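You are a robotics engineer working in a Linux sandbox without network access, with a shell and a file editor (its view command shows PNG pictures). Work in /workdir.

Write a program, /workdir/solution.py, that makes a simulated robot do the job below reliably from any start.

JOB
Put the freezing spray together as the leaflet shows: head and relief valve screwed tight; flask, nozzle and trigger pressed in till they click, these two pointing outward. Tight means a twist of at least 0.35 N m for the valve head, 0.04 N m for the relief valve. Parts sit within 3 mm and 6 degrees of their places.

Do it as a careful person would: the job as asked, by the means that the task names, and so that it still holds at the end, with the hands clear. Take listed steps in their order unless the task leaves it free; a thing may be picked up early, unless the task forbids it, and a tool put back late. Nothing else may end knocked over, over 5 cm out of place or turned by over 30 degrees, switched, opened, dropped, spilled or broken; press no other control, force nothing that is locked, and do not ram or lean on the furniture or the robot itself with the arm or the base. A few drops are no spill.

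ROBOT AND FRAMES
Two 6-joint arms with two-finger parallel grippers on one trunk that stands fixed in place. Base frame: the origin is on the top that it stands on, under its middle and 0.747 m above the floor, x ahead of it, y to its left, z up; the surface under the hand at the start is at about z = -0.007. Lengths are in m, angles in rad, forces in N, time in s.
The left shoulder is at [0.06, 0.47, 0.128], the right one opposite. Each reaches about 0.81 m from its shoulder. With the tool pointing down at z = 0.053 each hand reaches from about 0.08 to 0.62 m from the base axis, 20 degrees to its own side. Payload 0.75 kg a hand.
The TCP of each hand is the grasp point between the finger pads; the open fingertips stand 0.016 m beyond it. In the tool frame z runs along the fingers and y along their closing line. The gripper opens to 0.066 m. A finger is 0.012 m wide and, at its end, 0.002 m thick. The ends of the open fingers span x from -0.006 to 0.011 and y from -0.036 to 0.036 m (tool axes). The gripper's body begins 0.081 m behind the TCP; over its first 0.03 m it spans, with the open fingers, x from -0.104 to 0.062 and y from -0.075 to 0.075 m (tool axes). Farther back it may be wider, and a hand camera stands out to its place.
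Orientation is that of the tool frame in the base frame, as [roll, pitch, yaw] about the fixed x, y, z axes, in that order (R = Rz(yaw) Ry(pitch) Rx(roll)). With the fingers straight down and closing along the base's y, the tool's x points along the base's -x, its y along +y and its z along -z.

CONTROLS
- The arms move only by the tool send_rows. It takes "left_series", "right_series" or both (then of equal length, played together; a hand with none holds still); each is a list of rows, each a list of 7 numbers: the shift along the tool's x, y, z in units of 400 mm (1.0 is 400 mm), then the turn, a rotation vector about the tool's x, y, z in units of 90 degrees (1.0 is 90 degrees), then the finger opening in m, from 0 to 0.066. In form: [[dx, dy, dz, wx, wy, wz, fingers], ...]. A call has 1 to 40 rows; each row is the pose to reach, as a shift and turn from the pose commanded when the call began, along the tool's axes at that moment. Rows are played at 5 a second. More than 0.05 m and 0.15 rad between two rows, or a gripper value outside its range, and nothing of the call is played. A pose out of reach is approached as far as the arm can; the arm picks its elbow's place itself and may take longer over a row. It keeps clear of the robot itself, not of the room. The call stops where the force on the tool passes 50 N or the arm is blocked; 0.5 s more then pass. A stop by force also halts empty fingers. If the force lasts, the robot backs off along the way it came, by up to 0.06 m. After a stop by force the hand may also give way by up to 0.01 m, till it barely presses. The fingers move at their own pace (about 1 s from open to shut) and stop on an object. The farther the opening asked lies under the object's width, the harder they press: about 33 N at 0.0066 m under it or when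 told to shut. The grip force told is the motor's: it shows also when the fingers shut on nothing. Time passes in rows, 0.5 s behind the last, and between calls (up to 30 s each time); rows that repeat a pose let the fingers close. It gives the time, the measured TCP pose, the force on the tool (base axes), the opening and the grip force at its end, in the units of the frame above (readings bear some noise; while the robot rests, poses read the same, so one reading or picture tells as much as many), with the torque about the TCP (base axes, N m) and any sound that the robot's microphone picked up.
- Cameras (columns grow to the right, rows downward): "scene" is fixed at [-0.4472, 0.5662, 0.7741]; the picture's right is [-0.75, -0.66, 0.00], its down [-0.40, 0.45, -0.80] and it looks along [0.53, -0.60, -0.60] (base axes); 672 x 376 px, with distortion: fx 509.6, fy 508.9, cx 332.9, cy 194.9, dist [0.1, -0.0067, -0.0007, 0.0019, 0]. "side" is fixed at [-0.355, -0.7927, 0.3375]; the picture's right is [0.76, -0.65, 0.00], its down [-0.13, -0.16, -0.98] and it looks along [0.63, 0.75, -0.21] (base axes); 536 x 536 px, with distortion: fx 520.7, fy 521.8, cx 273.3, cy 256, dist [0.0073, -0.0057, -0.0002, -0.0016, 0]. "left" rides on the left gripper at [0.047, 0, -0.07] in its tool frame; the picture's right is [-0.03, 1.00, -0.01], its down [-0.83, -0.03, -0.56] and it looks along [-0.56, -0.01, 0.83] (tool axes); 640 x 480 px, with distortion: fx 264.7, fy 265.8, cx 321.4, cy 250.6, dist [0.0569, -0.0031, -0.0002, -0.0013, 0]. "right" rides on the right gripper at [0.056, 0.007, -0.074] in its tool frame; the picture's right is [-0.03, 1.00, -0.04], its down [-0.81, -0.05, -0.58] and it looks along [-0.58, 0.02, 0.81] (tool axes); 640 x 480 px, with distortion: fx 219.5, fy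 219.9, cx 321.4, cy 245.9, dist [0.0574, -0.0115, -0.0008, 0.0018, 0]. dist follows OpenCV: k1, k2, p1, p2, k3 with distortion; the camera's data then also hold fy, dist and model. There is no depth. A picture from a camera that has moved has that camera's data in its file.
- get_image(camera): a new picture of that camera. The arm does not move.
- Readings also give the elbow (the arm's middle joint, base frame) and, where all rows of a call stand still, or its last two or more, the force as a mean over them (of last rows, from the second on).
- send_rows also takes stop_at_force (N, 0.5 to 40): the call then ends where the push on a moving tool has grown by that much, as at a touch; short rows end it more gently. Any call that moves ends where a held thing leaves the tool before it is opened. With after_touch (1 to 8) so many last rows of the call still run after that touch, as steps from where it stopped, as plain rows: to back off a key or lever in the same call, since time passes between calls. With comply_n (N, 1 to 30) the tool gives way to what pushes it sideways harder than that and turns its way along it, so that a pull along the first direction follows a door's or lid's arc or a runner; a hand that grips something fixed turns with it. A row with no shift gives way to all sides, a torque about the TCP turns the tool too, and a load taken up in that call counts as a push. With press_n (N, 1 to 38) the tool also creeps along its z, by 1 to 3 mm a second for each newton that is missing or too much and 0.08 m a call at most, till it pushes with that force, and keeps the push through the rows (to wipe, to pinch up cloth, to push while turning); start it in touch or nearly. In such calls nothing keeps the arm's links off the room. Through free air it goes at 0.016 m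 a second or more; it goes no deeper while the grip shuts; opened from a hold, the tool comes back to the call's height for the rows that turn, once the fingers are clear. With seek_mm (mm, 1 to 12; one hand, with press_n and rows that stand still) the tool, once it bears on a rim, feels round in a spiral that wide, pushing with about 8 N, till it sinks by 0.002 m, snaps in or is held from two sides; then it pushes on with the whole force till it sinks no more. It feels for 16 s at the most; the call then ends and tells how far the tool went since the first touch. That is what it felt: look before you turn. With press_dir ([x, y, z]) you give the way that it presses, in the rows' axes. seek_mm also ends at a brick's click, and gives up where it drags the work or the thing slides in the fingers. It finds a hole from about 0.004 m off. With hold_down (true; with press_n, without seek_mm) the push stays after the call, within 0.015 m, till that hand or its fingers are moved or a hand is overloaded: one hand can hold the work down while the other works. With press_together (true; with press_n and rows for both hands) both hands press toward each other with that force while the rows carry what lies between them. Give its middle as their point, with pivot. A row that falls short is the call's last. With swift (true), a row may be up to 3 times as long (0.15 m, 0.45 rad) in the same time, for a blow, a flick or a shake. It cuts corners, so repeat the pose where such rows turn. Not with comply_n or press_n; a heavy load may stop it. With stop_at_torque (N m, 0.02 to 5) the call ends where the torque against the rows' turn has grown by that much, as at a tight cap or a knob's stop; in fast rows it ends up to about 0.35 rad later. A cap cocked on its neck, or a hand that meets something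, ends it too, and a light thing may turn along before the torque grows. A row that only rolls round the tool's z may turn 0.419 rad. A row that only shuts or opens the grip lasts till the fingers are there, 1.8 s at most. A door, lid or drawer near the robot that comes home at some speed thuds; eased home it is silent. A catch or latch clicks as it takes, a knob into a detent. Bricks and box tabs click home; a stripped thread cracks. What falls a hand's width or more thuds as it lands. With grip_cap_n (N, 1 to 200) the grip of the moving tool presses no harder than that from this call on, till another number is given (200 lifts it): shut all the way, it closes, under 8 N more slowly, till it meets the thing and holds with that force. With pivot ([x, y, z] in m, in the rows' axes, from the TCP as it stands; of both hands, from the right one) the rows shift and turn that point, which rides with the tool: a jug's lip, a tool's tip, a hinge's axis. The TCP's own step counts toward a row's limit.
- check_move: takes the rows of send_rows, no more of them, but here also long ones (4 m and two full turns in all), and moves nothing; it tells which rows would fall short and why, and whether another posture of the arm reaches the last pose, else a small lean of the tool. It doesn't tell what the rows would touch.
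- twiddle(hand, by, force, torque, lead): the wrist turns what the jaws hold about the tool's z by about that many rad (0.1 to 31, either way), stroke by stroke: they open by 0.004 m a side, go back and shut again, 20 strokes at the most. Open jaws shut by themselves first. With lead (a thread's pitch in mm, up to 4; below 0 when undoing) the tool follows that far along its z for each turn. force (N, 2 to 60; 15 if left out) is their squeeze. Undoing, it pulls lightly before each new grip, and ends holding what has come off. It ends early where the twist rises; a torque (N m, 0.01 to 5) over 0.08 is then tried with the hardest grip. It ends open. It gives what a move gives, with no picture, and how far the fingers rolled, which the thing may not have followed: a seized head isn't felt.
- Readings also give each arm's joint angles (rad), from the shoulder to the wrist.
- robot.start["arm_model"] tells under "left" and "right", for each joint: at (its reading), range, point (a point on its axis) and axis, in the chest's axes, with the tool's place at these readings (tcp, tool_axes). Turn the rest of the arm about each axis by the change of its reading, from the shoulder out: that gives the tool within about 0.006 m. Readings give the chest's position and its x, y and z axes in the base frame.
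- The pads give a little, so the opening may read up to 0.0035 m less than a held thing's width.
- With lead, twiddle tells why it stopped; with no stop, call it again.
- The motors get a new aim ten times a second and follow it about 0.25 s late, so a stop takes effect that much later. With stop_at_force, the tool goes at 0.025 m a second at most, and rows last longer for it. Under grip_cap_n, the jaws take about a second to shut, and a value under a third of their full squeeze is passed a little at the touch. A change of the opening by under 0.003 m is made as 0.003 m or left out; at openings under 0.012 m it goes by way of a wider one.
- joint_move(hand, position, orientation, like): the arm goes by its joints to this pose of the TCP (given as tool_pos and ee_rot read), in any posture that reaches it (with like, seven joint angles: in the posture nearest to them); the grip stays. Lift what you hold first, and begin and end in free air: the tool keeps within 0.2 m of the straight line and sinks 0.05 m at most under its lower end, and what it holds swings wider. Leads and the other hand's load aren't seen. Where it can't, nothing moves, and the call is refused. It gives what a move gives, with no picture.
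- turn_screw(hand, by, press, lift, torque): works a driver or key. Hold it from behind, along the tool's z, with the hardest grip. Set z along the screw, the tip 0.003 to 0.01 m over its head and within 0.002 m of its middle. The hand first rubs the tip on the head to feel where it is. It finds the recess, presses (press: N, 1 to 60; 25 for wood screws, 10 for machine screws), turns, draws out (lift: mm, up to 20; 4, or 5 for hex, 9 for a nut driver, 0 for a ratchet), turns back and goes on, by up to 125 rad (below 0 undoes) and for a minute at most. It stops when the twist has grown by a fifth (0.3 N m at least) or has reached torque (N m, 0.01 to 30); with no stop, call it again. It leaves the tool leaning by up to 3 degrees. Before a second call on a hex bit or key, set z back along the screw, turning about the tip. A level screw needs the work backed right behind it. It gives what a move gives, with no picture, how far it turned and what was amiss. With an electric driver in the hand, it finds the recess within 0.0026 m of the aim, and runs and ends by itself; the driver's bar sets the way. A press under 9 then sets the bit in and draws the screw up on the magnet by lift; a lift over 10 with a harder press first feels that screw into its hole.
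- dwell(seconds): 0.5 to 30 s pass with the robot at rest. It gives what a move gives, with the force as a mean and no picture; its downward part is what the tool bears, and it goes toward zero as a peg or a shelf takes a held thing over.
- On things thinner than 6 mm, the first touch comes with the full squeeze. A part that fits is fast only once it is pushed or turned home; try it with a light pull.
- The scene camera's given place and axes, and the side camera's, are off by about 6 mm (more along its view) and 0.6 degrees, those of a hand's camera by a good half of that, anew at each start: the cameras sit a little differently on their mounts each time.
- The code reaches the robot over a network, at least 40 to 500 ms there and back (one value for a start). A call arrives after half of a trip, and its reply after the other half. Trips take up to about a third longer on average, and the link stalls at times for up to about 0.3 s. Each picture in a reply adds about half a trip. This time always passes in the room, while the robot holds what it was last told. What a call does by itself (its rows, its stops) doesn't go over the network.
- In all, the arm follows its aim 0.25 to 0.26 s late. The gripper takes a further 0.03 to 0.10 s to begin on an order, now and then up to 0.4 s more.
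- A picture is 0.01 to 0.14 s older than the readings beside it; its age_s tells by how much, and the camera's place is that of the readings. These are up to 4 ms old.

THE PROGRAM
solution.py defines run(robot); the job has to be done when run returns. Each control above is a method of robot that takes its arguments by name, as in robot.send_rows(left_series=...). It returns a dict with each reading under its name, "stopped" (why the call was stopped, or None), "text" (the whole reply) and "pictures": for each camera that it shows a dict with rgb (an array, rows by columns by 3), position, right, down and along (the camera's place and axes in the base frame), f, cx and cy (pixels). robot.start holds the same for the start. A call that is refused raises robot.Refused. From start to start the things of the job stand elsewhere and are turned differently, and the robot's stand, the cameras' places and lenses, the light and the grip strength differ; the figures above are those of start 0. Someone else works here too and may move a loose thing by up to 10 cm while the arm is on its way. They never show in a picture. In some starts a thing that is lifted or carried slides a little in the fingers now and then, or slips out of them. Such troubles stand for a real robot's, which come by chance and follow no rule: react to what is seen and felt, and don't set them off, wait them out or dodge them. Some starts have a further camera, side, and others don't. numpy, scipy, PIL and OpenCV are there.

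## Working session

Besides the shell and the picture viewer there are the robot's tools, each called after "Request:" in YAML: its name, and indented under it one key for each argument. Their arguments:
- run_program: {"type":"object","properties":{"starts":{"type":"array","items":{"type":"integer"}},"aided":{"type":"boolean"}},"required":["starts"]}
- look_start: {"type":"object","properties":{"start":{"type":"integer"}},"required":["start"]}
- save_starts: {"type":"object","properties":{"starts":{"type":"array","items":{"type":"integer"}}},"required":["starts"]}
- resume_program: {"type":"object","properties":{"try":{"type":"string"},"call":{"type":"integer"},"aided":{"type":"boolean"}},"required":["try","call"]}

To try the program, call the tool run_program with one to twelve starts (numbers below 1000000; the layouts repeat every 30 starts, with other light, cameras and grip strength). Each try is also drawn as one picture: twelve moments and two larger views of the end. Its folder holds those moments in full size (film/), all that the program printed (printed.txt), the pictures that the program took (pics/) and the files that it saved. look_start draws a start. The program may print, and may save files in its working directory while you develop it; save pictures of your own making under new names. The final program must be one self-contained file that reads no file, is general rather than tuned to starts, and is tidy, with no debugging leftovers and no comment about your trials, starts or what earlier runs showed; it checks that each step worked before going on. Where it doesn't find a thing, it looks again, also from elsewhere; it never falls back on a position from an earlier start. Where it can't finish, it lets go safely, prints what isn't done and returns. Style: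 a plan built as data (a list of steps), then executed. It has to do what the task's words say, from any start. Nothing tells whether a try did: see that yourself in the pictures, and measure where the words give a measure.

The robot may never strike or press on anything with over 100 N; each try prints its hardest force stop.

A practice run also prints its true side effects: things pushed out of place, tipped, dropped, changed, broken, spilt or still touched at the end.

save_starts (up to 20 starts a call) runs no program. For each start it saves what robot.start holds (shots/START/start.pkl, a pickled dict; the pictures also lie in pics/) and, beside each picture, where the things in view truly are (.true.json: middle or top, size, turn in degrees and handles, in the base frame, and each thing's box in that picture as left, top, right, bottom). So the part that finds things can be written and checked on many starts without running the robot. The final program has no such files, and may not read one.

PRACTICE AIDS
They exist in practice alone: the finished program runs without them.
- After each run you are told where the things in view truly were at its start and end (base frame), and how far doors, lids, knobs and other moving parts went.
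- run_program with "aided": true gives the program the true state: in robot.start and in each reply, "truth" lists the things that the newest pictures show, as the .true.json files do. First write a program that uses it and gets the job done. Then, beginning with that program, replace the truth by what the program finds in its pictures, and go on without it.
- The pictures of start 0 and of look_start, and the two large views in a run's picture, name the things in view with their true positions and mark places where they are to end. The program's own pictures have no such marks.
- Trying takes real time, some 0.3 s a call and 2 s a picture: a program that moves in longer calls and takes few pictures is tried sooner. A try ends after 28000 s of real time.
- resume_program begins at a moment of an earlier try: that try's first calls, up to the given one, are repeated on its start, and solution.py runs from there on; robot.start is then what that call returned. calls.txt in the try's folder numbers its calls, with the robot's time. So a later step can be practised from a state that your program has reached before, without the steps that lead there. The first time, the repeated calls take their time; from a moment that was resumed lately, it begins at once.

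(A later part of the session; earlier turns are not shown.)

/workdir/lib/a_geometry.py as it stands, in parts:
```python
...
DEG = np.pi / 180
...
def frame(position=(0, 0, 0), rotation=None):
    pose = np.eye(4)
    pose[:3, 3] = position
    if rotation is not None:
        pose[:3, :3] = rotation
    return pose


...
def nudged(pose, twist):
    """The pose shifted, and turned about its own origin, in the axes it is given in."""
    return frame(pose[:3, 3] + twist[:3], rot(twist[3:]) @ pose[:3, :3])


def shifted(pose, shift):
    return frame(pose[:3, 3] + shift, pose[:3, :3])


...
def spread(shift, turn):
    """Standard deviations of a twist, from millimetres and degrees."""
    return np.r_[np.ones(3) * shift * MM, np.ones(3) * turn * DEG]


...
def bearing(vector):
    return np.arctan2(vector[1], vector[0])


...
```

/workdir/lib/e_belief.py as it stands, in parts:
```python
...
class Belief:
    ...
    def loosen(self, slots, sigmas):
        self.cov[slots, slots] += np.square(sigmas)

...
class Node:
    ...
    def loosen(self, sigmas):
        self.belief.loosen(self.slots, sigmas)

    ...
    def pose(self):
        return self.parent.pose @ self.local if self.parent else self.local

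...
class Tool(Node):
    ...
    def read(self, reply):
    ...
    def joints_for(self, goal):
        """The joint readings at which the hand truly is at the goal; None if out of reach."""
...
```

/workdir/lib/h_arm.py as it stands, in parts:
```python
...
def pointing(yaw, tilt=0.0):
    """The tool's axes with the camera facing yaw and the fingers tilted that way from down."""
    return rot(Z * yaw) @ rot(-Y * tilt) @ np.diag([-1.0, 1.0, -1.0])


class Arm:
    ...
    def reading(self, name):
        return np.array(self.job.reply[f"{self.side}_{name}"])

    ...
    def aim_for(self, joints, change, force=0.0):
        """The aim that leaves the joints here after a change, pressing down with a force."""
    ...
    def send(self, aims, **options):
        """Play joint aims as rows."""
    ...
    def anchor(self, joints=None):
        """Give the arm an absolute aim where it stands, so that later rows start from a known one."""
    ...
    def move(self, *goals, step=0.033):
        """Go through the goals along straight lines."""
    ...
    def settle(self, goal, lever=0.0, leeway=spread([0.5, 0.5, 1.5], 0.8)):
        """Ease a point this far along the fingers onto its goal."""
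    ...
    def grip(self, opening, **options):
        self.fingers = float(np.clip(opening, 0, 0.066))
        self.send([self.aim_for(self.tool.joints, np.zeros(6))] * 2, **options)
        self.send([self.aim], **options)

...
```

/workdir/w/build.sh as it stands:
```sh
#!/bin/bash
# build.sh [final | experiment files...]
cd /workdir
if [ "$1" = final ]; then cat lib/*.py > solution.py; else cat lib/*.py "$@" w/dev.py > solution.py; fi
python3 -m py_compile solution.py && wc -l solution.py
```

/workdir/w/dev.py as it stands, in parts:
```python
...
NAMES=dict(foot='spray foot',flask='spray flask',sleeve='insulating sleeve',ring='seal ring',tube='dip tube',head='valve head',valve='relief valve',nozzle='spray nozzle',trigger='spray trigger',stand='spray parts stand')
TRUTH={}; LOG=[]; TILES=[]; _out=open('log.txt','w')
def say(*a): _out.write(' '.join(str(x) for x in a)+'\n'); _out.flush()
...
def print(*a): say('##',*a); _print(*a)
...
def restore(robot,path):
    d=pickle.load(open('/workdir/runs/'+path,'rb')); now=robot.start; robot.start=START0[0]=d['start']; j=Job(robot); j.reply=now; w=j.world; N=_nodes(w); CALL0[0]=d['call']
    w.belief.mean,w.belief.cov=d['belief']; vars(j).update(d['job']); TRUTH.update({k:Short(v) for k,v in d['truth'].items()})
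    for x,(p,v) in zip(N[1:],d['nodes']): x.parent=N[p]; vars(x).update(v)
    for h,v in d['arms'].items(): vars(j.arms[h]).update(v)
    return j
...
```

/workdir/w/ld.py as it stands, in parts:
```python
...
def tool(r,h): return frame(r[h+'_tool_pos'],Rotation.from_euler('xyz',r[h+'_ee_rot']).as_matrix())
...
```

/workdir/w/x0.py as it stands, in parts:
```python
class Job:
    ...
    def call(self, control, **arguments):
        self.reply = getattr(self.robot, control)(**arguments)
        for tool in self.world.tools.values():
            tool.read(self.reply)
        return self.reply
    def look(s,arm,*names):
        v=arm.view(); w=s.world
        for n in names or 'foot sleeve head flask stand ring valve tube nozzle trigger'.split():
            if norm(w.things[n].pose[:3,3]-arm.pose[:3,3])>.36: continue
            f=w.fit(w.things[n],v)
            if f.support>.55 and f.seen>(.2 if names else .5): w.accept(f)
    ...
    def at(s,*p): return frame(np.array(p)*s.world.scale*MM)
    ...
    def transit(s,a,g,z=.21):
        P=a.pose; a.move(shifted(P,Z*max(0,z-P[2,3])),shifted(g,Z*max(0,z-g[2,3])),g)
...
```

Request:
resume_program:
  try: "021_start0"
  call: 696
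  aided: true

```text
start 0: the program ran to its end; ended at 1172 s after 107 calls; force stops 0; side effects: none; picture: runs/022_start0/film.png
truly, at the start (base frame, m): spray foot middle [0.134, -0.01, 0.006], turned -97.0 degrees; insulating sleeve middle [0.205, 0.312, 0.031], turned -121.0 degrees; seal ring middle [0.104, -0.141, 0.011]; dip tube middle [0.171, -0.178, 0.057], turned -103.0 degrees; spray flask middle [0.213, 0.189, 0.056], turned -133.0 degrees; valve head middle [0.148, 0.131, 0.018], turned -88.0 degrees; relief valve middle [0.07, -0.227, 0.017], turned -145.0 degrees; spray nozzle middle [0.074, -0.296, 0.041], turned -100.0 degrees; spray trigger middle [0.15, -0.296, 0.037], turned 80.0 degrees; drying beads tub middle [0.449, -0.695, 0.038], turned -134.0 degrees; spray parts stand middle [0.123, -0.22, 0.045], turned -100.0 degrees
truly, at the end (base frame, m): spray foot middle [0.15, 0.005, 0.006], turned -118.0 degrees; insulating sleeve middle [0.15, 0.004, 0.056], turned -125.0 degrees; seal ring middle [0.152, 0.004, 0.108]; spray flask middle [0.15, 0.005, 0.065], turned -157.0 degrees; valve head middle [0.15, 0.005, 0.134], turned 48.0 degrees; relief valve middle [0.15, 0.005, 0.162], turned 48.0 degrees; spray nozzle middle [0.18, 0.037, 0.169], turned 46.0 degrees; spray trigger middle [0.15, -0.298, 0.037], turned 80.0 degrees; leaflet middle [0.443, 0.026, 0.123], turned -84.0 degrees; spray parts stand middle [0.123, -0.222, 0.045], turned -100.0 degrees
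108 calls, 444 s, cpu 5 s
```

```bash
cd /workdir; grep -E "heard|stopped|seek|^[A-Za-z\[<]|r trig|r nozz|r head|Trace|Error" runs/022_start0/log.txt | cut -c1-400
```

```text
    fit 4r head sup0.91 seen0.74 len256 m1.0 [-0.2 -0.6  0.8  0.  -0.2 -0.1]
    fit 4r nozzle sup0.92 seen1.00 len340 m1.3 [ 0.   0.4 -0.2 -0.3  0.   0.1]
    fit 4r trigger sup0.93 seen0.94 len256 m0.4 [ 0.1  0.1 -0.1 -0.  -0.1  0. ]
    fit 11r nozzle sup0.90 seen1.00 len404 m1.4 [-0.   0.6 -0.1 -0.2  0.   0.1]
    fit 21r nozzle sup0.91 seen1.00 len545 m0.8 [-0.2  0.  -0.3 -0.  -0.1 -0. ]
grasp miss [-0.   0.3  0.4 -0.5  0.3 -0.1]
    fit 24r nozzle sup0.90 seen0.79 len468 m0.3 [ 0.1  0.1  0.1  0.1  0.1 -0.2]
    fit 26r nozzle sup0.90 seen0.79 len471 m0.2 [-0.  -0.   0.  -0.   0.1 -0. ]
in hand [-0.2 -0.1  0.4  0.  -0.6  0.2] <nozzle [0.074, -0.297, 0.07] y-100.0 t0 z[0.052, 0.089]>
CHECKPOINT noz 722
    fit 28r head sup0.84 seen0.62 len260 m1.4 [ 1.   0.5 -0.6 -0.2  0.   0.1]
    fit 28r nozzle sup0.90 seen0.79 len468 m0.2 [ 0.  -0.   0.   0.1 -0.   0. ]
    fit 38r head sup0.82 seen0.54 len251 m0.7 [-0.  -0.1 -0.7  0.   0.1  0. ]
    fit 38r nozzle sup0.91 seen0.79 len471 m0.3 [ 0. -0.  0. -0. -0.  0.]
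CHECKPOINT above 734
sink [ 4.9 24.4  7.8] [1.3 0.2 9. ]
sink [ -3.1 -10.1  -3.7] [1.2 0.2 9. ]
wiggle [ 4.8 17.9  8. ] [1.5 0.5 8.9]
wiggle [ 1.6  5.7 -0.1] [ 0.1 -0.5  7.8]
    fit 47r head sup0.83 seen0.51 len246 m1.3 [-0.4 -0.6 -0.5  0.  -0.   0. ]
    fit 47r nozzle sup0.91 seen0.79 len470 m0.4 [-0.  -0.   0.  -0.1  0.1  0. ]
<nozzle [0.166, 0.026, 0.175] y47.0 t1 z[0.156, 0.194]> <head [0.135, -0.007, 0.134] y47.0 t0 z[0.11, 0.159]>
    fit 49r head sup0.83 seen0.57 len253 m0.7 [ 0.2  0.5 -0.2 -0.1  0.1 -0. ]
    fit 49r nozzle sup0.90 seen0.79 len470 m0.3 [-0.  -0.   0.  -0.   0.1  0. ]
sink [ 6.1 24.2  7.3] [1.3 1.9 9.4]
sink [ 5.9 22.4  8.5] [1.2 2.2 9.1]
  53 t1085.9  {right: 3, press_n: 8, seek_mm: 3} [152.1  -9.3 189.8] F [-2.4, -1.1, 8.0] T [0.45, -0.17, -0.02] op4.4 g33.4 the right tool went since the first touch: [-0.0013, -0.0026, -0.0061]
seek [-2.4 -1.1  8. ] [0.5 2.6 3.3]
    fit 55r head sup0.83 seen0.50 len248 m1.8 [ 0.6  0.7 -0.3 -0.   0.2 -0. ]
    fit 55r nozzle sup0.84 seen0.79 len469 m0.5 [-0.1 -0.  -0.2 -0.  -0.   0. ]
<nozzle [0.166, 0.026, 0.172] y47.0 t3 z[0.152, 0.192]> <head [0.136, -0.007, 0.134] y50.0 t0 z[0.11, 0.159]>
    fit 57r head sup0.85 seen0.53 len246 m0.3 [-0.   0.3 -0.1  0.  -0.   0.1]
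    fit 57r nozzle sup0.88 seen0.79 len470 m0.6 [-0.1 -0.   0.  -0.   0.   0.1]
sink [0.1 3.3 6.6] [-0.6 -1.  11.4]
sink [ 1.8 11.2 13.5] [ 0.  -1.9  8.7]
sink [ 3.  13.7 18.5] [ 0.2 -1.3  8.7]
wiggle [ 4.2 20.2  5.7] [-0.2 -0.5  7.4]
wiggle [ 2.8 12.5  1.3] [-0.3 -1.5  6.3]
    fit 67r head sup0.89 seen0.51 len253 m2.3 [ 0.3 -1.1  0.4 -0.   0.2  0.1]
    fit 67r nozzle sup0.90 seen0.80 len472 m1.0 [-0.   0.   0.1 -0.   0.   0.2]
<nozzle [0.166, 0.026, 0.174] y47.0 t1 z[0.155, 0.193]> <head [0.136, -0.008, 0.134] y49.0 t0 z[0.11, 0.159]>
    fit 69r head sup0.85 seen0.58 len260 m1.0 [ 0.6  0.8  0.2 -0.1  0.1  0.1]
    fit 69r nozzle sup0.91 seen0.80 len473 m1.5 [-0.   0.   0.2  0.  -0.   0.2]
sink [1.5 4.6 5.9] [-1.1  0.3  8.2]
sink [ 0.4 -1.7  5.8] [-0.9  0.5  6.9]
sink [ 1.8 10.7  3. ] [-0.7  0.5  6.2]
sink [ 0.3 -2.6  2.8] [-0.8 -0.3  5.1]
sink [-1.5 -8.4  2.4] [-0.8 -0.3  5.2]
  79 t1137.1  {right: 3, press_n: 8, seek_mm: 3} [152.3  -6.8 187. ] F [0.4, 6.4, 5.5] T [0.11, -0.13, -0.02] op4.4 g33.2 the right tool went since the first touch: [-0.0004, 0.0007, -0.0055] heard: snap stopped in row 3 (right hand): it sank and bears again, or is held from two sides; the commanded pose is now the measured one
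seek [0.4 6.4 5.5] [-1.3  1.2 -1. ]
    fit 81r head sup0.86 seen0.51 len260 m1.6 [-0.1  0.  -1.1  0.1  0.2  0. ]
    fit 81r nozzle sup0.90 seen0.76 len460 m0.9 [ 0.   0.   0.2  0.1 -0.1  0.1]
<nozzle [0.166, 0.028, 0.168] y47.0 t1 z[0.149, 0.187]> <head [0.136, -0.006, 0.134] y51.0 t0 z[0.11, 0.159]>
    fit 83r head sup0.55 seen0.52 len254 m1.7 [-0.9 -1.2  0.3  0.1 -0.1  0. ]
    fit 83r nozzle sup0.90 seen0.79 len469 m1.2 [ 0.   0.   0.2  0.1 -0.1 -0.1]
sink [ 5.5 26.4  6.2] [ 1.4 -1.1  6.5]
wiggle [ 2.4  0.3 -7.3] [ 1.8 -0.7  6.2]
wiggle [ 6.2 25.2  7.8] [ 3.4 -0.4  5.7]
    fit 95r head sup0.35 seen0.51 len246 m2.6 [ 0.  -1.1 -0.5  0.2  0.  -0. ]
    fit 95r nozzle sup0.88 seen0.79 len471 m1.2 [ 0.   0.   0.2  0.1 -0.1 -0.1]
<nozzle [0.169, 0.025, 0.174] y47.0 t1 z[0.155, 0.194]> <head [0.141, -0.006, 0.139] y50.0 t6 z[0.111, 0.166]>
press8 [ 2.8 11.7  9.3] [6.  1.6 4.7]
press14 [ 4.6 19.  17.9] [9.8 2.5 3.3]
press20 [ 3.6 17.5 20.5] [12.6  4.8  1.9]
press26 [ 4.3 23.1 26.5] [13.2  8.2  0.6]
press32 [ 5.  21.4 30.9] [14.2 11.5 -0.8]
press38 [ 3.9 21.  39.1] [14.5 12.9 -1.1]
[<nozzle [0.18, 0.037, 0.169] y46.0 t3 z[0.148, 0.189]>]
    fit 107r head sup0.08 seen0.60 len231 m2.1 [ 2.6  0.1  0.2 -0.   0.   0. ]
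    fit 107r nozzle sup0.38 seen0.90 len305 m2.4 [ 2.6 -0.3 -5.1 -0.   0.8  0. ]
seated [0. 0. 0. 0. 0. 0.] <nozzle [0.18, 0.037, 0.169] y46.0 t3 z[0.149, 0.189]>
```

```bash
cd /workdir && tail -1 runs/021_start0/calls.txt; python3 - <<'E'
import pickle
L=pickle.load(open('/workdir/runs/021_start0/log.pkl','rb'))
r=[x for x in L if x['call']=='get_image'][-1]
for t in r['truth']: print(t)
E
cat > w/x1.py <<'E'
def tr(j,*ns): j.robot.get_image(camera='left'); say([TRUTH[NAMES[n]]['yaw'] for n in ns or 'foot flask sleeve head'.split()])
def run(robot):
    j=restore(robot,'021_start0/ck_free.pkl'); A,B=j.arms['left'],j.arms['right']; w=j.world; T=w.things
    for t in w.tools.values(): t.read(j.reply)
    B.anchor(); B.fingers=.066; T['foot'].loosen(spread([2,2,0],0))
    yaw=bearing(T['flask'].pose[:3,3]-A.tool.shoulder)
    G=lambda back,z=0: frame((T['flask'].pose@j.at(0,0,72))[:3,3]+Z*z,pointing(yaw,87*DEG))@frame([0,0,-back])
    A.anchor(A.joints_for(G(.13,.12))); A.move(G(.13),G(.05)); j.look(A,*j.stack); A.move(G(0),step=.01); A.settle(G(0)); A.grip(0)
    H=lambda y: frame((T['head'].pose@j.at(0,0,30))[:3,3],pointing(y*DEG))@frame([-.003,0,0])
    j.transit(B,shifted(H(15),Z*.08),.23); j.look(B,*j.stack); B.settle(shifted(H(15),Z*.04)); j.look(B,*j.stack); B.settle(H(15)); B.grip(0); tr(j)
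    aim=B.aim.copy(); q0=B.tool.joints[5]
    for a in [*np.arange(1,12),13,15,18,22,28]:
        B.send([aim+np.r_[0,0,0,0,0,a*DEG]]*3); say('roll',a,round((B.tool.joints[5]-q0)/DEG,2),'lag',round((B.aim-B.tool.joints)[5]/DEG,2),B.reading('wrist_torque')[2]); tr(j)
E
w/build.sh w/x0.py w/x1.py
```

```text
810 1138.8 s send_rows
{'name': 'spray foot', 'centre': [0.135, -0.006, 0.006], 'size': [0.1, 0.1, 0.026], 'yaw': -117.0, 'tilt': 0, 'foot_top_z': [-0.007, 0.019]}
{'name': 'insulating sleeve', 'centre': [0.135, -0.007, 0.056], 'size': [0.055, 0.055, 0.075], 'yaw': -123.0, 'tilt': 0, 'foot_top_z': [0.019, 0.094]}
{'name': 'seal ring', 'centre': [0.137, -0.007, 0.108], 'corners': [[0.159, -0.008, 0.109], [0.145, 0.015, 0.109], [0.116, -0.003, 0.106], [0.133, -0.03, 0.106]], 'top_z': 0.11}
{'name': 'spray flask', 'centre': [0.135, -0.006, 0.065], 'size': [0.048, 0.048, 0.127], 'yaw': -155.0, 'tilt': 0, 'foot_top_z': [0.001, 0.128]}
{'name': 'valve head', 'centre': [0.135, -0.006, 0.134], 'size': [0.052, 0.052, 0.049], 'yaw': 49.0, 'tilt': 0, 'foot_top_z': [0.11, 0.159]}
{'name': 'relief valve', 'centre': [0.135, -0.006, 0.162], 'size': [0.018, 0.018, 0.031], 'yaw': 48.0, 'tilt': 0, 'foot_top_z': [0.147, 0.178]}
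{'name': 'spray nozzle', 'centre': [0.165, 0.03, 0.169], 'size': [0.071, 0.014, 0.037], 'yaw': 52.0, 'tilt': 6, 'foot_top_z': [0.146, 0.191]}
{'name': 'spray trigger', 'centre': [0.114, -0.031, 0.134], 'size': [0.045, 0.014, 0.072], 'yaw': 49.0, 'tilt': 0, 'foot_top_z': [0.098, 0.17]}
{'name': 'spray parts stand', 'centre': [0.122, -0.222, 0.045], 'size': [0.219, 0.129, 0.104], 'yaw': -100.0, 'tilt': 0, 'foot_top_z': [-0.007, 0.097]}
{'name': 'leaflet', 'centre': [0.443, 0.026, 0.123], 'size': [0.412, 0.189, 0.26], 'yaw': -84.0, 'tilt': 0, 'foot_top_z': [-0.007, 0.253]}
1061 solution.py
```

Request:
resume_program:
  try: "021_start0"
  call: 819
  aided: true

```text
refused: call: 1 to 810 in that try
```

```bash
cd /workdir; grep -E "heard|stopped|seek|^[A-Za-z\[<]|Trace|Error" runs/023_start0/log.txt | cut -c1-300 | paste - - 
```

```text
grep: runs/023_start0/log.txt: No such file or directory
```

Request:
resume_program:
  try: "021_start0"
  call: 810
  aided: true

```text
start 0: the program ran to its end; ended at 1191 s after 54 calls; force stops 0; side effects: w cryo grip is still touched; w cryo head is still touched; picture: runs/023_start0/film.png
truly, at the start (base frame, m): spray foot middle [0.134, -0.01, 0.006], turned -97.0 degrees; insulating sleeve middle [0.205, 0.312, 0.031], turned -121.0 degrees; seal ring middle [0.104, -0.141, 0.011]; dip tube middle [0.171, -0.178, 0.057], turned -103.0 degrees; spray flask middle [0.213, 0.189, 0.056], turned -133.0 degrees; valve head middle [0.148, 0.131, 0.018], turned -88.0 degrees; relief valve middle [0.07, -0.227, 0.017], turned -145.0 degrees; spray nozzle middle [0.074, -0.296, 0.041], turned -100.0 degrees; spray trigger middle [0.15, -0.296, 0.037], turned 80.0 degrees; drying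 beads tub middle [0.449, -0.695, 0.038], turned -134.0 degrees; spray parts stand middle [0.123, -0.22, 0.045], turned -100.0 degrees
truly, at the end (base frame, m): spray foot middle [0.134, -0.005, 0.006], turned -139.0 degrees; insulating sleeve middle [0.135, -0.006, 0.057], turned -125.0 degrees; seal ring middle [0.136, -0.007, 0.108]; spray flask middle [0.134, -0.005, 0.065], turned -178.0 degrees; valve head middle [0.134, -0.005, 0.134], turned 24.0 degrees; relief valve middle [0.134, -0.005, 0.162], turned 24.0 degrees; spray nozzle middle [0.177, 0.016, 0.168], turned 27.0 degrees; spray trigger middle [0.105, -0.019, 0.134], turned 25.0 degrees; spray parts stand middle [0.122, -0.222, 0.045], turned -100.0 degrees; leaflet middle [0.443, 0.026, 0.123], turned -84.0 degrees
55 calls, 111 s, cpu 1 s
```

```bash
cd /workdir; grep -E "heard|stopped|seek|^[A-Za-z\[<]|Trace|Error" runs/023_start0/log.txt | cut -c1-300 | paste - - 
```

```text
[-117.0, -155.0, -123.0, 49.0]	roll 1 0.4 lag 0.64 0.07
[-117.0, -155.0, -123.0, 48.0]	roll 2 1.43 lag 0.61 0.1
[-117.0, -155.0, -123.0, 47.0]	roll 3 2.12 lag 0.92 0.16
[-117.0, -155.0, -123.0, 46.0]	roll 4 2.52 lag 1.52 0.39
[-118.0, -156.0, -124.0, 46.0]	roll 5 3.5 lag 1.55 0.47
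[-119.0, -157.0, -124.0, 45.0]	roll 6 4.3 lag 1.74 0.45
[-119.0, -158.0, -124.0, 44.0]	roll 7 4.93 lag 2.11 0.55
[-120.0, -158.0, -125.0, 44.0]	roll 8 5.9 lag 2.14 0.51
[-121.0, -159.0, -125.0, 43.0]	roll 9 6.59 lag 2.45 0.57
[-121.0, -160.0, -125.0, 42.0]	roll 10 8.14 lag 1.9 0.41
[-123.0, -161.0, -125.0, 41.0]	roll 11 10.2 lag 0.84 0.15
[-125.0, -163.0, -125.0, 39.0]	roll 13 11.29 lag 1.75 0.35
[-126.0, -164.0, -125.0, 38.0]	roll 15 13.29 lag 1.75 0.42
[-128.0, -166.0, -125.0, 36.0]	roll 18 16.73 lag 1.31 0.33
[-131.0, -170.0, -125.0, 32.0]	roll 22 19.94 lag 2.1 0.54
[-133.0, -172.0, -125.0, 30.0]	roll 28 26.01 lag 2.03 0.43
[-139.0, -178.0, -125.0, 24.0]	
```

```bash
cd /workdir && sed -i 's/for a in \[\*np.arange(1,12),13,15,18,22,28\]:/for a in -np.r_[1:8,9:20:2,25,30,40,50,40,30,20,15,10,5,2,0,-2,-4,-6]:/' w/x1.py && w/build.sh w/x0.py w/x1.py
```

```text
1061 solution.py
```

Request:
resume_program:
  try: "021_start0"
  call: 810
  aided: true

```text
start 0: the program ran to its end; ended at 1213 s after 82 calls; force stops 0; side effects: w cryo grip is still touched; w cryo head is still touched; picture: runs/024_start0/film.png
truly, at the start (base frame, m): spray foot middle [0.134, -0.01, 0.006], turned -97.0 degrees; insulating sleeve middle [0.205, 0.312, 0.031], turned -121.0 degrees; seal ring middle [0.104, -0.141, 0.011]; dip tube middle [0.171, -0.178, 0.057], turned -103.0 degrees; spray flask middle [0.213, 0.189, 0.056], turned -133.0 degrees; valve head middle [0.148, 0.131, 0.018], turned -88.0 degrees; relief valve middle [0.07, -0.227, 0.017], turned -145.0 degrees; spray nozzle middle [0.074, -0.296, 0.041], turned -100.0 degrees; spray trigger middle [0.15, -0.296, 0.037], turned 80.0 degrees; drying beads tub middle [0.449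, -0.695, 0.038], turned -134.0 degrees; spray parts stand middle [0.123, -0.22, 0.045], turned -100.0 degrees
truly, at the end (base frame, m): spray foot middle [0.135, -0.006, 0.006], turned -161.0 degrees; insulating sleeve middle [0.136, -0.007, 0.058], turned -123.0 degrees; seal ring middle [0.137, -0.007, 0.108]; spray flask middle [0.135, -0.006, 0.065], turned 161.0 degrees; valve head middle [0.135, -0.006, 0.134], turned 43.0 degrees; relief valve middle [0.135, -0.006, 0.162], turned 42.0 degrees; spray nozzle middle [0.169, 0.027, 0.168], turned 46.0 degrees; spray trigger middle [0.112, -0.028, 0.134], turned 43.0 degrees; spray parts stand middle [0.122, -0.222, 0.045], turned -100.0 degrees; leaflet middle [0.443, 0.026, 0.123], turned -84.0 degrees
83 calls, 282 s, cpu 2 s
```

```bash
cd /workdir; grep -E "heard|stopped|seek|^[A-Za-z\[<]|Trace|Error" runs/024_start0/log.txt | cut -c1-300 | paste - - 
```

```text
[-117.0, -155.0, -123.0, 49.0]	roll -1 -0.11 lag -0.73 -0.09
[-117.0, -155.0, -123.0, 49.0]	roll -2 -1.38 lag -0.47 -0.1
[-117.0, -155.0, -123.0, 50.0]	roll -3 -2.41 lag -0.44 -0.08
[-117.0, -155.0, -123.0, 51.0]	roll -4 -3.38 lag -0.47 -0.13
[-117.0, -155.0, -123.0, 52.0]	roll -5 -4.41 lag -0.44 -0.07
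[-117.0, -155.0, -123.0, 53.0]	roll -6 -5.39 lag -0.46 -0.13
[-117.0, -155.0, -123.0, 54.0]	roll -7 -6.47 lag -0.37 -0.12
[-116.0, -155.0, -123.0, 55.0]	roll -9 -8.19 lag -0.65 -0.13
[-116.0, -155.0, -123.0, 57.0]	roll -11 -10.31 lag -0.53 -0.11
[-116.0, -155.0, -123.0, 59.0]	roll -13 -12.26 lag -0.59 -0.15
[-116.0, -155.0, -123.0, 61.0]	roll -15 -14.38 lag -0.47 -0.11
[-116.0, -155.0, -123.0, 63.0]	roll -17 -16.27 lag -0.58 -0.09
[-116.0, -154.0, -123.0, 65.0]	roll -19 -18.51 lag -0.34 -0.08
[-116.0, -154.0, -123.0, 67.0]	roll -25 -24.69 lag -0.15 -0.08
[-116.0, -154.0, -123.0, 73.0]	roll -30 -29.39 lag -0.46 -0.12
[-116.0, -154.0, -123.0, 78.0]	roll -40 -39.48 lag -0.37 -0.1
[-116.0, -154.0, -123.0, 88.0]	roll -50 -49.5 lag -0.34 -0.05
[-116.0, -154.0, -123.0, 98.0]	roll -40 -39.88 lag 0.03 0.03
[-118.0, -157.0, -123.0, 88.0]	roll -30 -30.31 lag 0.46 0.01
[-128.0, -166.0, -123.0, 79.0]	roll -20 -20.17 lag 0.32 0.06
[-138.0, -176.0, -123.0, 69.0]	roll -15 -15.07 lag 0.22 0.01
[-143.0, 179.0, -123.0, 64.0]	roll -10 -9.8 lag -0.05 0.03
[-149.0, 173.0, -123.0, 58.0]	roll -5 -5.21 lag 0.37 0.05
[-153.0, 169.0, -123.0, 54.0]	roll -2 -2.29 lag 0.44 0.1
[-156.0, 166.0, -123.0, 51.0]	roll 0 -0.11 lag 0.27 0.07
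[-158.0, 164.0, -123.0, 49.0]	roll 2 1.89 lag 0.26 0.01
[-160.0, 162.0, -123.0, 47.0]	roll 4 3.72 lag 0.43 0.12
[-160.0, 161.0, -123.0, 45.0]	roll 6 6.02 lag 0.14 0.09
[-161.0, 161.0, -123.0, 43.0]	
```

```bash
cd /workdir && cat > w/x1.py <<'E'
def tr(j,*ns): j.robot.get_image(camera='left'); say([TRUTH[NAMES[n]]['yaw'] for n in ns or 'foot flask sleeve head'.split()])
def run(robot):
    j=restore(robot,'018_start0/ck_tight.pkl'); A,B=j.arms['left'],j.arms['right']; w=j.world; T=w.things
    for t in w.tools.values(): t.read(j.reply)
    q0=B.tool.joints[5]; c=3.05
    for a in [-1]*8+[-3,-3,-5,-10,10,5,3,3]+[1]*8+[2]*4:
        j.call('send_rows',right_series=[[0,0,0,0,0,a/90,0]]*3,pivot=[.003,0,0]); c+=a; q=(B.tool.joints[5]-q0)/DEG; say('roll',round(q,2),'lag',round(c-q,2),B.reading('wrist_torque')[2]); tr(j)
E
w/build.sh w/x0.py w/x1.py
```

```text
1055 solution.py
```

Request:
resume_program:
  try: "019_start0"
  call: 512
  aided: true

```text
start 0: the program ran to its end; ended at 716 s after 56 calls; force stops 0; side effects: w cryo grip is still touched; w cryo head is still touched; picture: runs/025_start0/film.png
truly, at the start (base frame, m): spray foot middle [0.134, -0.01, 0.006], turned -97.0 degrees; insulating sleeve middle [0.205, 0.312, 0.031], turned -121.0 degrees; seal ring middle [0.104, -0.141, 0.011]; dip tube middle [0.171, -0.178, 0.057], turned -103.0 degrees; spray flask middle [0.213, 0.189, 0.056], turned -133.0 degrees; valve head middle [0.148, 0.131, 0.018], turned -88.0 degrees; relief valve middle [0.07, -0.227, 0.017], turned -145.0 degrees; spray nozzle middle [0.074, -0.296, 0.041], turned -100.0 degrees; spray trigger middle [0.15, -0.296, 0.037], turned 80.0 degrees; drying beads tub middle [0.449, -0.695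, 0.038], turned -134.0 degrees; spray parts stand middle [0.123, -0.22, 0.045], turned -100.0 degrees
truly, at the end (base frame, m): spray foot middle [0.133, -0.008, 0.006], turned -111.0 degrees; insulating sleeve middle [0.133, -0.009, 0.056], turned -123.0 degrees; seal ring middle [0.135, -0.008, 0.108]; spray flask middle [0.133, -0.008, 0.065], turned -149.0 degrees; valve head middle [0.133, -0.008, 0.134], turned 53.0 degrees; relief valve middle [0.07, -0.227, 0.017], turned -145.0 degrees; spray nozzle middle [0.074, -0.296, 0.041], turned -100.0 degrees; spray trigger middle [0.15, -0.297, 0.037], turned 80.0 degrees; spray parts stand middle [0.123, -0.221, 0.045], turned -100.0 degrees; leaflet middle [0.443, 0.026, 0.123], turned -84.0 degrees
57 calls, 176 s, cpu 1 s
```

```bash
cd /workdir; grep -E "heard|stopped|seek|^[A-Za-z\[<]|Trace|Error" runs/025_start0/log.txt | cut -c1-300 | paste - - 
```

```text
roll 0.17 lag 1.88 0.47	[-104.0, -143.0, -123.0, 59.0]
roll 0.29 lag 0.76 0.22	[-105.0, -143.0, -123.0, 59.0]
roll 0.0 lag 0.05 -0.02	[-105.0, -143.0, -123.0, 59.0]
roll -0.92 lag -0.03 -0.06	[-105.0, -143.0, -123.0, 60.0]
roll -1.6 lag -0.35 -0.02	[-105.0, -143.0, -123.0, 61.0]
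roll -2.75 lag -0.2 -0.08	[-105.0, -143.0, -123.0, 62.0]
roll -3.32 lag -0.63 -0.1	[-105.0, -143.0, -123.0, 63.0]
roll -4.41 lag -0.54 -0.12	[-104.0, -143.0, -123.0, 64.0]
roll -7.45 lag -0.5 -0.14	[-104.0, -143.0, -123.0, 67.0]
roll -10.54 lag -0.41 -0.14	[-104.0, -143.0, -123.0, 70.0]
roll -15.3 lag -0.65 -0.14	[-104.0, -142.0, -123.0, 75.0]
roll -25.32 lag -0.63 -0.14	[-104.0, -142.0, -123.0, 85.0]
roll -16.62 lag 0.67 0.13	[-104.0, -142.0, -123.0, 76.0]
roll -11.8 lag 0.85 0.2	[-104.0, -142.0, -123.0, 71.0]
roll -9.11 lag 1.16 0.23	[-104.0, -143.0, -123.0, 68.0]
roll -6.02 lag 1.07 0.25	[-105.0, -143.0, -123.0, 65.0]
roll -5.1 lag 1.15 0.23	[-105.0, -143.0, -123.0, 64.0]
roll -3.84 lag 0.89 0.29	[-105.0, -143.0, -123.0, 63.0]
roll -3.09 lag 1.14 0.19	[-105.0, -144.0, -123.0, 62.0]
roll -2.01 lag 1.06 0.24	[-106.0, -144.0, -123.0, 61.0]
roll -1.03 lag 1.08 0.19	[-106.0, -144.0, -123.0, 60.0]
roll 0.06 lag 0.99 0.24	[-107.0, -145.0, -123.0, 59.0]
roll 0.97 lag 1.08 0.2	[-107.0, -145.0, -123.0, 58.0]
roll 2.01 lag 1.04 0.24	[-107.0, -145.0, -123.0, 57.0]
roll 3.27 lag 1.78 0.46	[-108.0, -146.0, -123.0, 56.0]
roll 4.18 lag 2.87 0.66	[-108.0, -147.0, -123.0, 55.0]
roll 5.79 lag 3.26 0.73	[-110.0, -148.0, -123.0, 54.0]
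roll 7.85 lag 3.2 0.81	[-111.0, -149.0, -123.0, 53.0]
```

```bash
cd /workdir
cat > w/x1.py <<'E'
def tr(j,*ns): j.robot.get_image(camera='left'); say([TRUTH[NAMES[n]]['yaw'] for n in ns or 'foot flask sleeve head'.split()],TRUTH[NAMES['sleeve']])
def run(robot):
    j=restore(robot,'018_start0/ck_tight.pkl'); A,B=j.arms['left'],j.arms['right']; w=j.world; T=w.things
    H=lambda y: frame((T['head'].pose@j.at(0,0,30))[:3,3],pointing(y*DEG))@frame([-.003,0,0])
    for i,(FA,FB,st) in enumerate([(12,6,.25),(12,6,.25),(12,6,None),(0,0,None),(20,0,None),(22,14,None)]):
        dn=A.joints_for(shifted(A.pose,-Z*.005))-A.tool.joints; q=A.tool.joints
        A.send([A.aim_for(q,dn*(FA>0),FA*f) for f in(.5,1,1,1)]); say('A',(A.tool.joints-q)*1000,A.reading('ft_force'))
        B.settle(H(25),leeway=spread([.8,.8,1.5],1)); B.grip(0); P=B.pose@frame([.003,0,0]); dn=B.joints_for(shifted(B.pose,-Z*.005))-B.tool.joints
        Q=lambda a:B.aim_for(B.joints_for(nudged(P,np.r_[0,0,0,0,0,-a*DEG])@frame([-.003,0,0])),dn*(FB>0),FB)
        if st:
            try: B.send([Q(a) for a in [0,0,*np.linspace(0,110,19),110,110]],stop_at_torque=st)
            except Setback as e: say('STOP',e)
            say('T',B.reading('wrist_torque')[2],(B.aim-B.tool.joints)[5]/DEG); tr(j)
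        else:
            for k in range(3):
                B.send([Q(a) for a in k*10+np.array([0,3,6,10])]); say('T',B.reading('wrist_torque')[2],(B.aim-B.tool.joints)[5]/DEG,B.reading('ft_force')); tr(j)
        B.send([B.aim_for(B.tool.joints,np.zeros(6))]); B.grip(.064); B.move(H(25))
E
w/build.sh w/x0.py w/x1.py
```

```text
1065 solution.py
```

Request:
resume_program:
  try: "018_start0"
  call: 483
  aided: true

```text
start 0: the program ran to its end; ended at 756 s after 83 calls; force stops 0; side effects: w cryo grip is still touched; w cryo head is still touched; picture: runs/026_start0/film.png
truly, at the start (base frame, m): spray foot middle [0.134, -0.01, 0.006], turned -97.0 degrees; insulating sleeve middle [0.205, 0.312, 0.031], turned -121.0 degrees; seal ring middle [0.104, -0.141, 0.011]; dip tube middle [0.171, -0.178, 0.057], turned -103.0 degrees; spray flask middle [0.213, 0.189, 0.056], turned -133.0 degrees; valve head middle [0.148, 0.131, 0.018], turned -88.0 degrees; relief valve middle [0.07, -0.227, 0.017], turned -145.0 degrees; spray nozzle middle [0.074, -0.296, 0.041], turned -100.0 degrees; spray trigger middle [0.15, -0.296, 0.037], turned 80.0 degrees; drying beads tub middle [0.449, -0.695, 0.038], turned -134.0 degrees; spray parts stand middle [0.123, -0.22, 0.045], turned -100.0 degrees
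truly, at the end (base frame, m): spray foot middle [0.131, -0.026, 0.012], turned -98.0 degrees; insulating sleeve middle [0.126, -0.023, 0.062], turned -129.0 degrees; seal ring middle [0.124, -0.019, 0.113]; spray flask middle [0.126, -0.022, 0.07], turned -136.0 degrees; valve head middle [0.119, -0.018, 0.14], turned -107.0 degrees; relief valve middle [0.07, -0.227, 0.017], turned -145.0 degrees; spray nozzle middle [0.074, -0.296, 0.041], turned -100.0 degrees; spray trigger middle [0.15, -0.297, 0.037], turned 80.0 degrees; spray parts stand middle [0.123, -0.221, 0.045], turned -100.0 degrees; leaflet middle [0.443, 0.026, 0.123], turned -84.0 degrees
CRASH   File "solution.py", line 850, in send
    raise Setback(reply["stopped"])
<run_path>.Setback: stopped in row 4 (right hand): the held thing left the tool; the commanded pose is now the measured one

84 calls, 799 s, cpu 1 s
```

```bash
cd /workdir; grep -E "heard|stopped|seek|^[A-Za-z\[<]|Trace|Error" runs/026_start0/log.txt | cut -c1-300 
```

```text
A [ 2.  7.  0.  5. 26. -2.] [-1.5  9.6 10.4]
T 0.3 0.9730009612174606
[-99.0, -138.0, -123.0, 64.0] <sleeve [0.135, -0.008, 0.057] y-123.0 t0 z[0.019, 0.094]>
A [ 0. -2.  0.  0.  5.  0.] [-1.8 11.1 14.3]
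  19 t684.9  {right: 23, stop_at_torque: 0.25} [138.3 -11.6 147.7] F [-0.4, 0.2, 1.2] T [-0.4, 0.03, 0.01] op0.0 g22.3 stopped in row 23 (right hand): the held thing left the tool; the commanded pose is now the measured one
STOP stopped in row 23 (right hand): the held thing left the tool; the commanded pose is now the measured one
T 0.01 0.0
[-109.0, -147.0, -125.0, 55.0] <sleeve [0.133, -0.018, 0.062] y-125.0 t11 z[0.018, 0.105]>
A [ 0.  0. -4.  5.  6. 15.] [-1.4 24.8  3. ]
T 0.14 1.075586911653595 [ -0.8 -11.5   6.2]
[-92.0, -130.0, -124.0, 153.0] <sleeve [0.14, -0.017, 0.063] y-124.0 t3 z[0.024, 0.102]>
T 0.21 1.1167292578142347 [ 2.4  4.7 15.5]
[-94.0, -132.0, -124.0, 143.0] <sleeve [0.14, -0.017, 0.063] y-124.0 t3 z[0.024, 0.102]>
T 0.2 1.1988043348965105 [ 2.5  3.4 13.6]
[-94.0, -132.0, -124.0, 133.0] <sleeve [0.14, -0.017, 0.063] y-124.0 t3 z[0.024, 0.102]>
A [  0.   2.  -5. -10.  -7. -19.] [ -1.7  15.5 -10.4]
T 0.26 1.4051516152876165 [3.8 0.9 2.7]
[-93.0, -131.0, -125.0, 161.0] <sleeve [0.136, -0.02, 0.069] y-125.0 t4 z[0.029, 0.109]>
T 0.35 1.3074417399493836 [ 4.4 -1.1  4.4]
[-93.0, -131.0, -126.0, 151.0] <sleeve [0.137, -0.02, 0.069] y-126.0 t4 z[0.029, 0.109]>
T 0.39 1.5070855541040824 [ 4.7 -8.   4.4]
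[-93.0, -132.0, -126.0, 142.0] <sleeve [0.137, -0.02, 0.069] y-126.0 t5 z[0.029, 0.11]>
A [  1.   2.  -7. -12.  40. -18.] [-3.7 16.7  8.3]
T 0.31 1.5811143810883306 [ 4.1 -7.   0.6]
[-95.0, -133.0, -127.0, -179.0] <sleeve [0.133, -0.022, 0.062] y-127.0 t4 z[0.022, 0.102]>
T 0.33 1.5730446072741622 [ 6.  -8.4  2.3]
[-95.0, -133.0, -127.0, 175.0] <sleeve [0.133, -0.022, 0.062] y-127.0 t4 z[0.022, 0.102]>
  83 t756.3  {right: 4} [164.7 -23.3 144.9] F [-0.1, 1.9, 0.2] T [-0.06, 0.0, 0.0] op0.0 g24.4 stopped in row 4 (right hand): the held thing left the tool; the commanded pose is now the measured one
Traceback (most recent call last):
<run_path>.Setback: stopped in row 4 (right hand): the held thing left the tool; the commanded pose is now the measured one
    raise Setback(reply["stopped"])
<run_path>.Setback: stopped in row 4 (right hand): the held thing left the tool; the commanded pose is now the measured one
```

```bash
cd /workdir
cat > w/x1.py <<'E'
def tr(j,*ns): j.robot.get_image(camera='right'); say([TRUTH[NAMES[n]]['yaw'] for n in ns or 'foot flask head valve'.split()])
def run(robot):
    j=restore(robot,'020_start0/ck_v13.pkl'); A,B=j.arms['left'],j.arms['right']; w=j.world; T=w.things
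    q0=B.tool.joints[5]; c=0
    for a in [-.5]*4+[-1]*6+[-3,-3,-5,-10,10,5,3,3]+[1]*10:
        j.call('send_rows',right_series=[[0,0,0,0,0,a/90,0]]*3,pivot=[.003,0,0]); c+=a; q=(B.tool.joints[5]-q0)/DEG; say('roll',round(q,2),'lag',round(c-q,2),B.reading('wrist_torque')[2]); tr(j)
    for i in range(6): j.call('dwell',seconds=.5); say(B.reading('wrist_torque')*100); say()
E
w/build.sh w/x0.py w/x1.py
```

```text
1055 solution.py
```

Request:
resume_program:
  try: "020_start0"
  call: 687
  aided: true

```text
start 0: the program ran to its end; ended at 1031 s after 62 calls; force stops 0; side effects: w cryo grip is still touched; w cryo relief is still touched; picture: runs/027_start0/film.png
truly, at the start (base frame, m): spray foot middle [0.134, -0.01, 0.006], turned -97.0 degrees; insulating sleeve middle [0.205, 0.312, 0.031], turned -121.0 degrees; seal ring middle [0.104, -0.141, 0.011]; dip tube middle [0.171, -0.178, 0.057], turned -103.0 degrees; spray flask middle [0.213, 0.189, 0.056], turned -133.0 degrees; valve head middle [0.148, 0.131, 0.018], turned -88.0 degrees; relief valve middle [0.07, -0.227, 0.017], turned -145.0 degrees; spray nozzle middle [0.074, -0.296, 0.041], turned -100.0 degrees; spray trigger middle [0.15, -0.296, 0.037], turned 80.0 degrees; drying beads tub middle [0.449, -0.695, 0.038], turned -134.0 degrees; spray parts stand middle [0.123, -0.22, 0.045], turned -100.0 degrees
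truly, at the end (base frame, m): spray foot middle [0.135, -0.009, 0.006], turned -124.0 degrees; insulating sleeve middle [0.135, -0.008, 0.057], turned -123.0 degrees; seal ring middle [0.137, -0.009, 0.108]; spray flask middle [0.135, -0.009, 0.065], turned -162.0 degrees; valve head middle [0.135, -0.008, 0.134], turned 40.0 degrees; relief valve middle [0.134, -0.008, 0.162], turned 45.0 degrees; spray nozzle middle [0.074, -0.296, 0.041], turned -100.0 degrees; spray trigger middle [0.15, -0.297, 0.037], turned 80.0 degrees; spray parts stand middle [0.123, -0.221, 0.045], turned -100.0 degrees; leaflet middle [0.443, 0.026, 0.123], turned -84.0 degrees
63 calls, 120 s, cpu 1 s
```

```bash
cd /workdir; grep -E "heard|stopped|seek|^[A-Za-z\[<]|Trace|Error" runs/027_start0/log.txt | cut -c1-300 | paste - - 
```

```text
roll -0.11 lag -0.39 -0.08	[-116.0, -155.0, 47.0, 47.0]
roll -0.23 lag -0.77 -0.05	[-116.0, -155.0, 47.0, 47.0]
roll -0.8 lag -0.7 -0.06	[-116.0, -154.0, 48.0, 48.0]
roll -1.43 lag -0.57 -0.02	[-115.0, -153.0, 49.0, 48.0]
roll -2.64 lag -0.36 0.0	[-114.0, -152.0, 50.0, 50.0]
roll -3.72 lag -0.28 -0.01	[-113.0, -151.0, 51.0, 51.0]
roll -4.3 lag -0.7 0.04	[-112.0, -150.0, 51.0, 51.0]
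roll -5.5 lag -0.5 -0.02	[-111.0, -149.0, 53.0, 52.0]
roll -6.59 lag -0.41 -0.06	[-110.0, -148.0, 54.0, 54.0]
roll -7.73 lag -0.27 -0.06	[-109.0, -147.0, 55.0, 55.0]
roll -10.83 lag -0.17 -0.03	[-106.0, -144.0, 58.0, 58.0]
roll -13.64 lag -0.36 -0.08	[-103.0, -141.0, 61.0, 61.0]
roll -18.62 lag -0.38 -0.03	[-98.0, -136.0, 66.0, 66.0]
roll -28.19 lag -0.81 -0.07	[-96.0, -134.0, 69.0, 75.0]
roll -18.91 lag -0.09 0.03	[-105.0, -143.0, 60.0, 66.0]
roll -14.04 lag 0.04 0.01	[-110.0, -148.0, 55.0, 61.0]
roll -11.0 lag 0.0 0.01	[-113.0, -151.0, 52.0, 58.0]
roll -8.14 lag 0.14 0.02	[-116.0, -154.0, 49.0, 55.0]
roll -7.22 lag 0.22 0.05	[-117.0, -155.0, 48.0, 54.0]
roll -5.84 lag -0.16 0.03	[-118.0, -156.0, 47.0, 53.0]
roll -5.04 lag 0.04 0.02	[-119.0, -157.0, 46.0, 52.0]
roll -4.01 lag 0.01 0.02	[-120.0, -158.0, 45.0, 51.0]
roll -3.09 lag 0.09 0.02	[-121.0, -159.0, 44.0, 50.0]
roll -2.23 lag 0.23 0.01	[-122.0, -160.0, 43.0, 49.0]
roll -1.03 lag 0.03 0.09	[-123.0, -161.0, 42.0, 48.0]
roll -0.34 lag 0.34 0.08	[-123.0, -161.0, 41.0, 47.0]
roll 0.86 lag 0.14 0.11	[-124.0, -162.0, 41.0, 46.0]
roll 1.6 lag 0.4 0.09	[-124.0, -162.0, 41.0, 46.0]
[ 0. 10.  5.]	[-1. 10.  5.]
[-3.  8.  7.]	[-3. 11.  1.]
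[-2. 10.  5.]	[-3.  5.  4.]
```

```bash
cd /workdir && cat > w/x1.py <<'E'
def tr(j,*ns): j.robot.get_image(camera='left'); say([TRUTH[NAMES[n]]['yaw'] for n in ns or 'foot flask sleeve head'.split()])
def run(robot):
    j=restore(robot,'018_start0/ck_tight.pkl'); A,B=j.arms['left'],j.arms['right']; w=j.world; T=w.things
    for t in w.tools.values(): t.read(j.reply)
    q0=B.tool.joints[5]; c=3.05
    def rep(s): q=(B.tool.joints[5]-q0)/DEG; say(s,'roll',round(q,2),'lag',round(c-q,2),B.reading('wrist_torque')[2])
    for a,n,st in [(-3,1,0),(-10,5,.15),(-6,1,0),(6,1,0),(6,1,0),(3,1,0),(14,7,.25)]:
        r=j.call('send_rows',right_series=[[0,0,0,0,0,a/90*(i+1)/n,0] for i in range(n)],pivot=[.003,0,0],**(dict(stop_at_torque=st) if st else {})); c+=a
        if r['stopped']: c=(B.tool.joints[5]-q0)/DEG
        rep(f'step {a}')
        for s in(.5,2): j.call('dwell',seconds=s); rep('dwell')
        tr(j)
E
w/build.sh w/x0.py w/x1.py
```

```text
1060 solution.py
```

Request:
resume_program:
  try: "019_start0"
  call: 512
  aided: true

```text
start 0: the program ran to its end; ended at 714 s after 28 calls; force stops 0; side effects: w cryo grip is still touched; w cryo head is still touched; picture: runs/028_start0/film.png
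truly, at the start (base frame, m): spray foot middle [0.134, -0.01, 0.006], turned -97.0 degrees; insulating sleeve middle [0.205, 0.312, 0.031], turned -121.0 degrees; seal ring middle [0.104, -0.141, 0.011]; dip tube middle [0.171, -0.178, 0.057], turned -103.0 degrees; spray flask middle [0.213, 0.189, 0.056], turned -133.0 degrees; valve head middle [0.148, 0.131, 0.018], turned -88.0 degrees; relief valve middle [0.07, -0.227, 0.017], turned -145.0 degrees; spray nozzle middle [0.074, -0.296, 0.041], turned -100.0 degrees; spray trigger middle [0.15, -0.296, 0.037], turned 80.0 degrees; drying beads tub middle [0.449, -0.695, 0.038], turned -134.0 degrees; spray parts stand middle [0.123, -0.22, 0.045], turned -100.0 degrees
truly, at the end (base frame, m): spray foot middle [0.134, -0.008, 0.006], turned -114.0 degrees; insulating sleeve middle [0.134, -0.008, 0.057], turned -123.0 degrees; seal ring middle [0.136, -0.008, 0.108]; spray flask middle [0.134, -0.008, 0.065], turned -152.0 degrees; valve head middle [0.134, -0.008, 0.134], turned 50.0 degrees; relief valve middle [0.07, -0.227, 0.017], turned -145.0 degrees; spray nozzle middle [0.074, -0.296, 0.041], turned -100.0 degrees; spray trigger middle [0.15, -0.297, 0.037], turned 80.0 degrees; spray parts stand middle [0.123, -0.221, 0.045], turned -100.0 degrees; leaflet middle [0.443, 0.026, 0.123], turned -84.0 degrees
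29 calls, 148 s, cpu 0 s
```

```bash
cd /workdir; grep -E "heard|stopped|seek|^[A-Za-z\[<]|Trace|Error" runs/028_start0/log.txt | cut -c1-300 
```

```text
step -3 roll 0.06 lag -0.01 0.04
dwell roll 0.06 lag -0.01 0.01
dwell roll 0.06 lag -0.01 -0.02
[-104.0, -143.0, -123.0, 59.0]
  5 t683.9  {right: 5, pivot: [0.003, 0.0, 0.0], stop_at_torque: 0.15} [145.3 -19.1 137.3] F [0.9, 1.6, 2.5] T [-0.22, -0.04, 0.23] op50.0 g29.6 stopped in row 5 (right hand): the torque grew by the amount asked; the commanded pose is now the measured one
step -10 roll -7.62 lag 0.0 0.23
dwell roll -7.22 lag -0.4 0.17
dwell roll -7.1 lag -0.52 0.16
[-104.0, -143.0, -123.0, 67.0]
step -6 roll -11.63 lag -1.99 -0.23
dwell roll -12.2 lag -1.42 -0.12
dwell roll -12.32 lag -1.3 -0.09
[-104.0, -142.0, -123.0, 72.0]
step 6 roll -7.22 lag -0.4 0.11
dwell roll -7.1 lag -0.52 0.11
dwell roll -7.1 lag -0.52 0.07
[-109.0, -147.0, -123.0, 66.0]
step 6 roll -1.72 lag 0.1 0.22
dwell roll -1.32 lag -0.3 0.2
dwell roll -1.2 lag -0.42 0.13
[-112.0, -151.0, -123.0, 61.0]
step 3 roll 1.26 lag 0.12 0.2
dwell roll 1.78 lag -0.4 0.14
dwell roll 1.89 lag -0.51 0.12
[-113.0, -152.0, -123.0, 58.0]
  25 t709.8  {right: 7, pivot: [0.003, 0.0, 0.0], stop_at_torque: 0.25} [144.2 -19.5 137.2] F [-0.6, 1.4, 0.0] T [0.28, -0.19, -0.04] op50.0 g29.6 stopped in row 6 (right hand): the torque grew by the amount asked; the commanded pose is now the measured one
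step 14 roll 9.85 lag 0.0 -0.04
dwell roll 9.8 lag 0.06 -0.02
dwell roll 9.8 lag 0.06 0.0
[-114.0, -152.0, -123.0, 50.0]
```

```bash
cd /workdir && cat > w/x1.py <<'E'
def tr(j,*ns): j.robot.get_image(camera='left'); y=[TRUTH[NAMES[n]]['yaw'] for n in ns or 'flask head'.split()]; say(y,'rel',(y[1]-y[0])%360)
def run(robot):
    j=restore(robot,'018_start0/ck_tight.pkl'); A,B=j.arms['left'],j.arms['right']; w=j.world; T=w.things
    for t in w.tools.values(): t.read(j.reply)
    dn=A.joints_for(shifted(A.pose,-Z*.005))-A.tool.joints; q=A.tool.joints
    A.send([A.aim_for(q,dn,14*f) for f in(.5,1,1,1)])
    for a,n,st in [(-3,1,0),(-16,8,.4),(-16,8,.3),(-16,8,.2),(-16,8,.15),(-16,8,.1),(60,30,.15),(40,20,.2),(40,20,.25),(30,20,.3),(20,20,.35),(10,10,.45)]:
        r=j.call('send_rows',right_series=[[0,0,0,0,0,a/90*(i+1)/n,0] for i in range(n)],pivot=[.003,0,0],**(dict(stop_at_torque=st) if st else {}))
        say(a,st,r['stopped'] and r['text'].split('stopped')[1][:12],B.reading('wrist_torque')[2]); tr(j)
        if a>0 and (TRUTH[NAMES['head']]['yaw']-TRUTH[NAMES['flask']]['yaw'])%360<204: break
E
w/build.sh w/x0.py w/x1.py
```

```text
1058 solution.py
```

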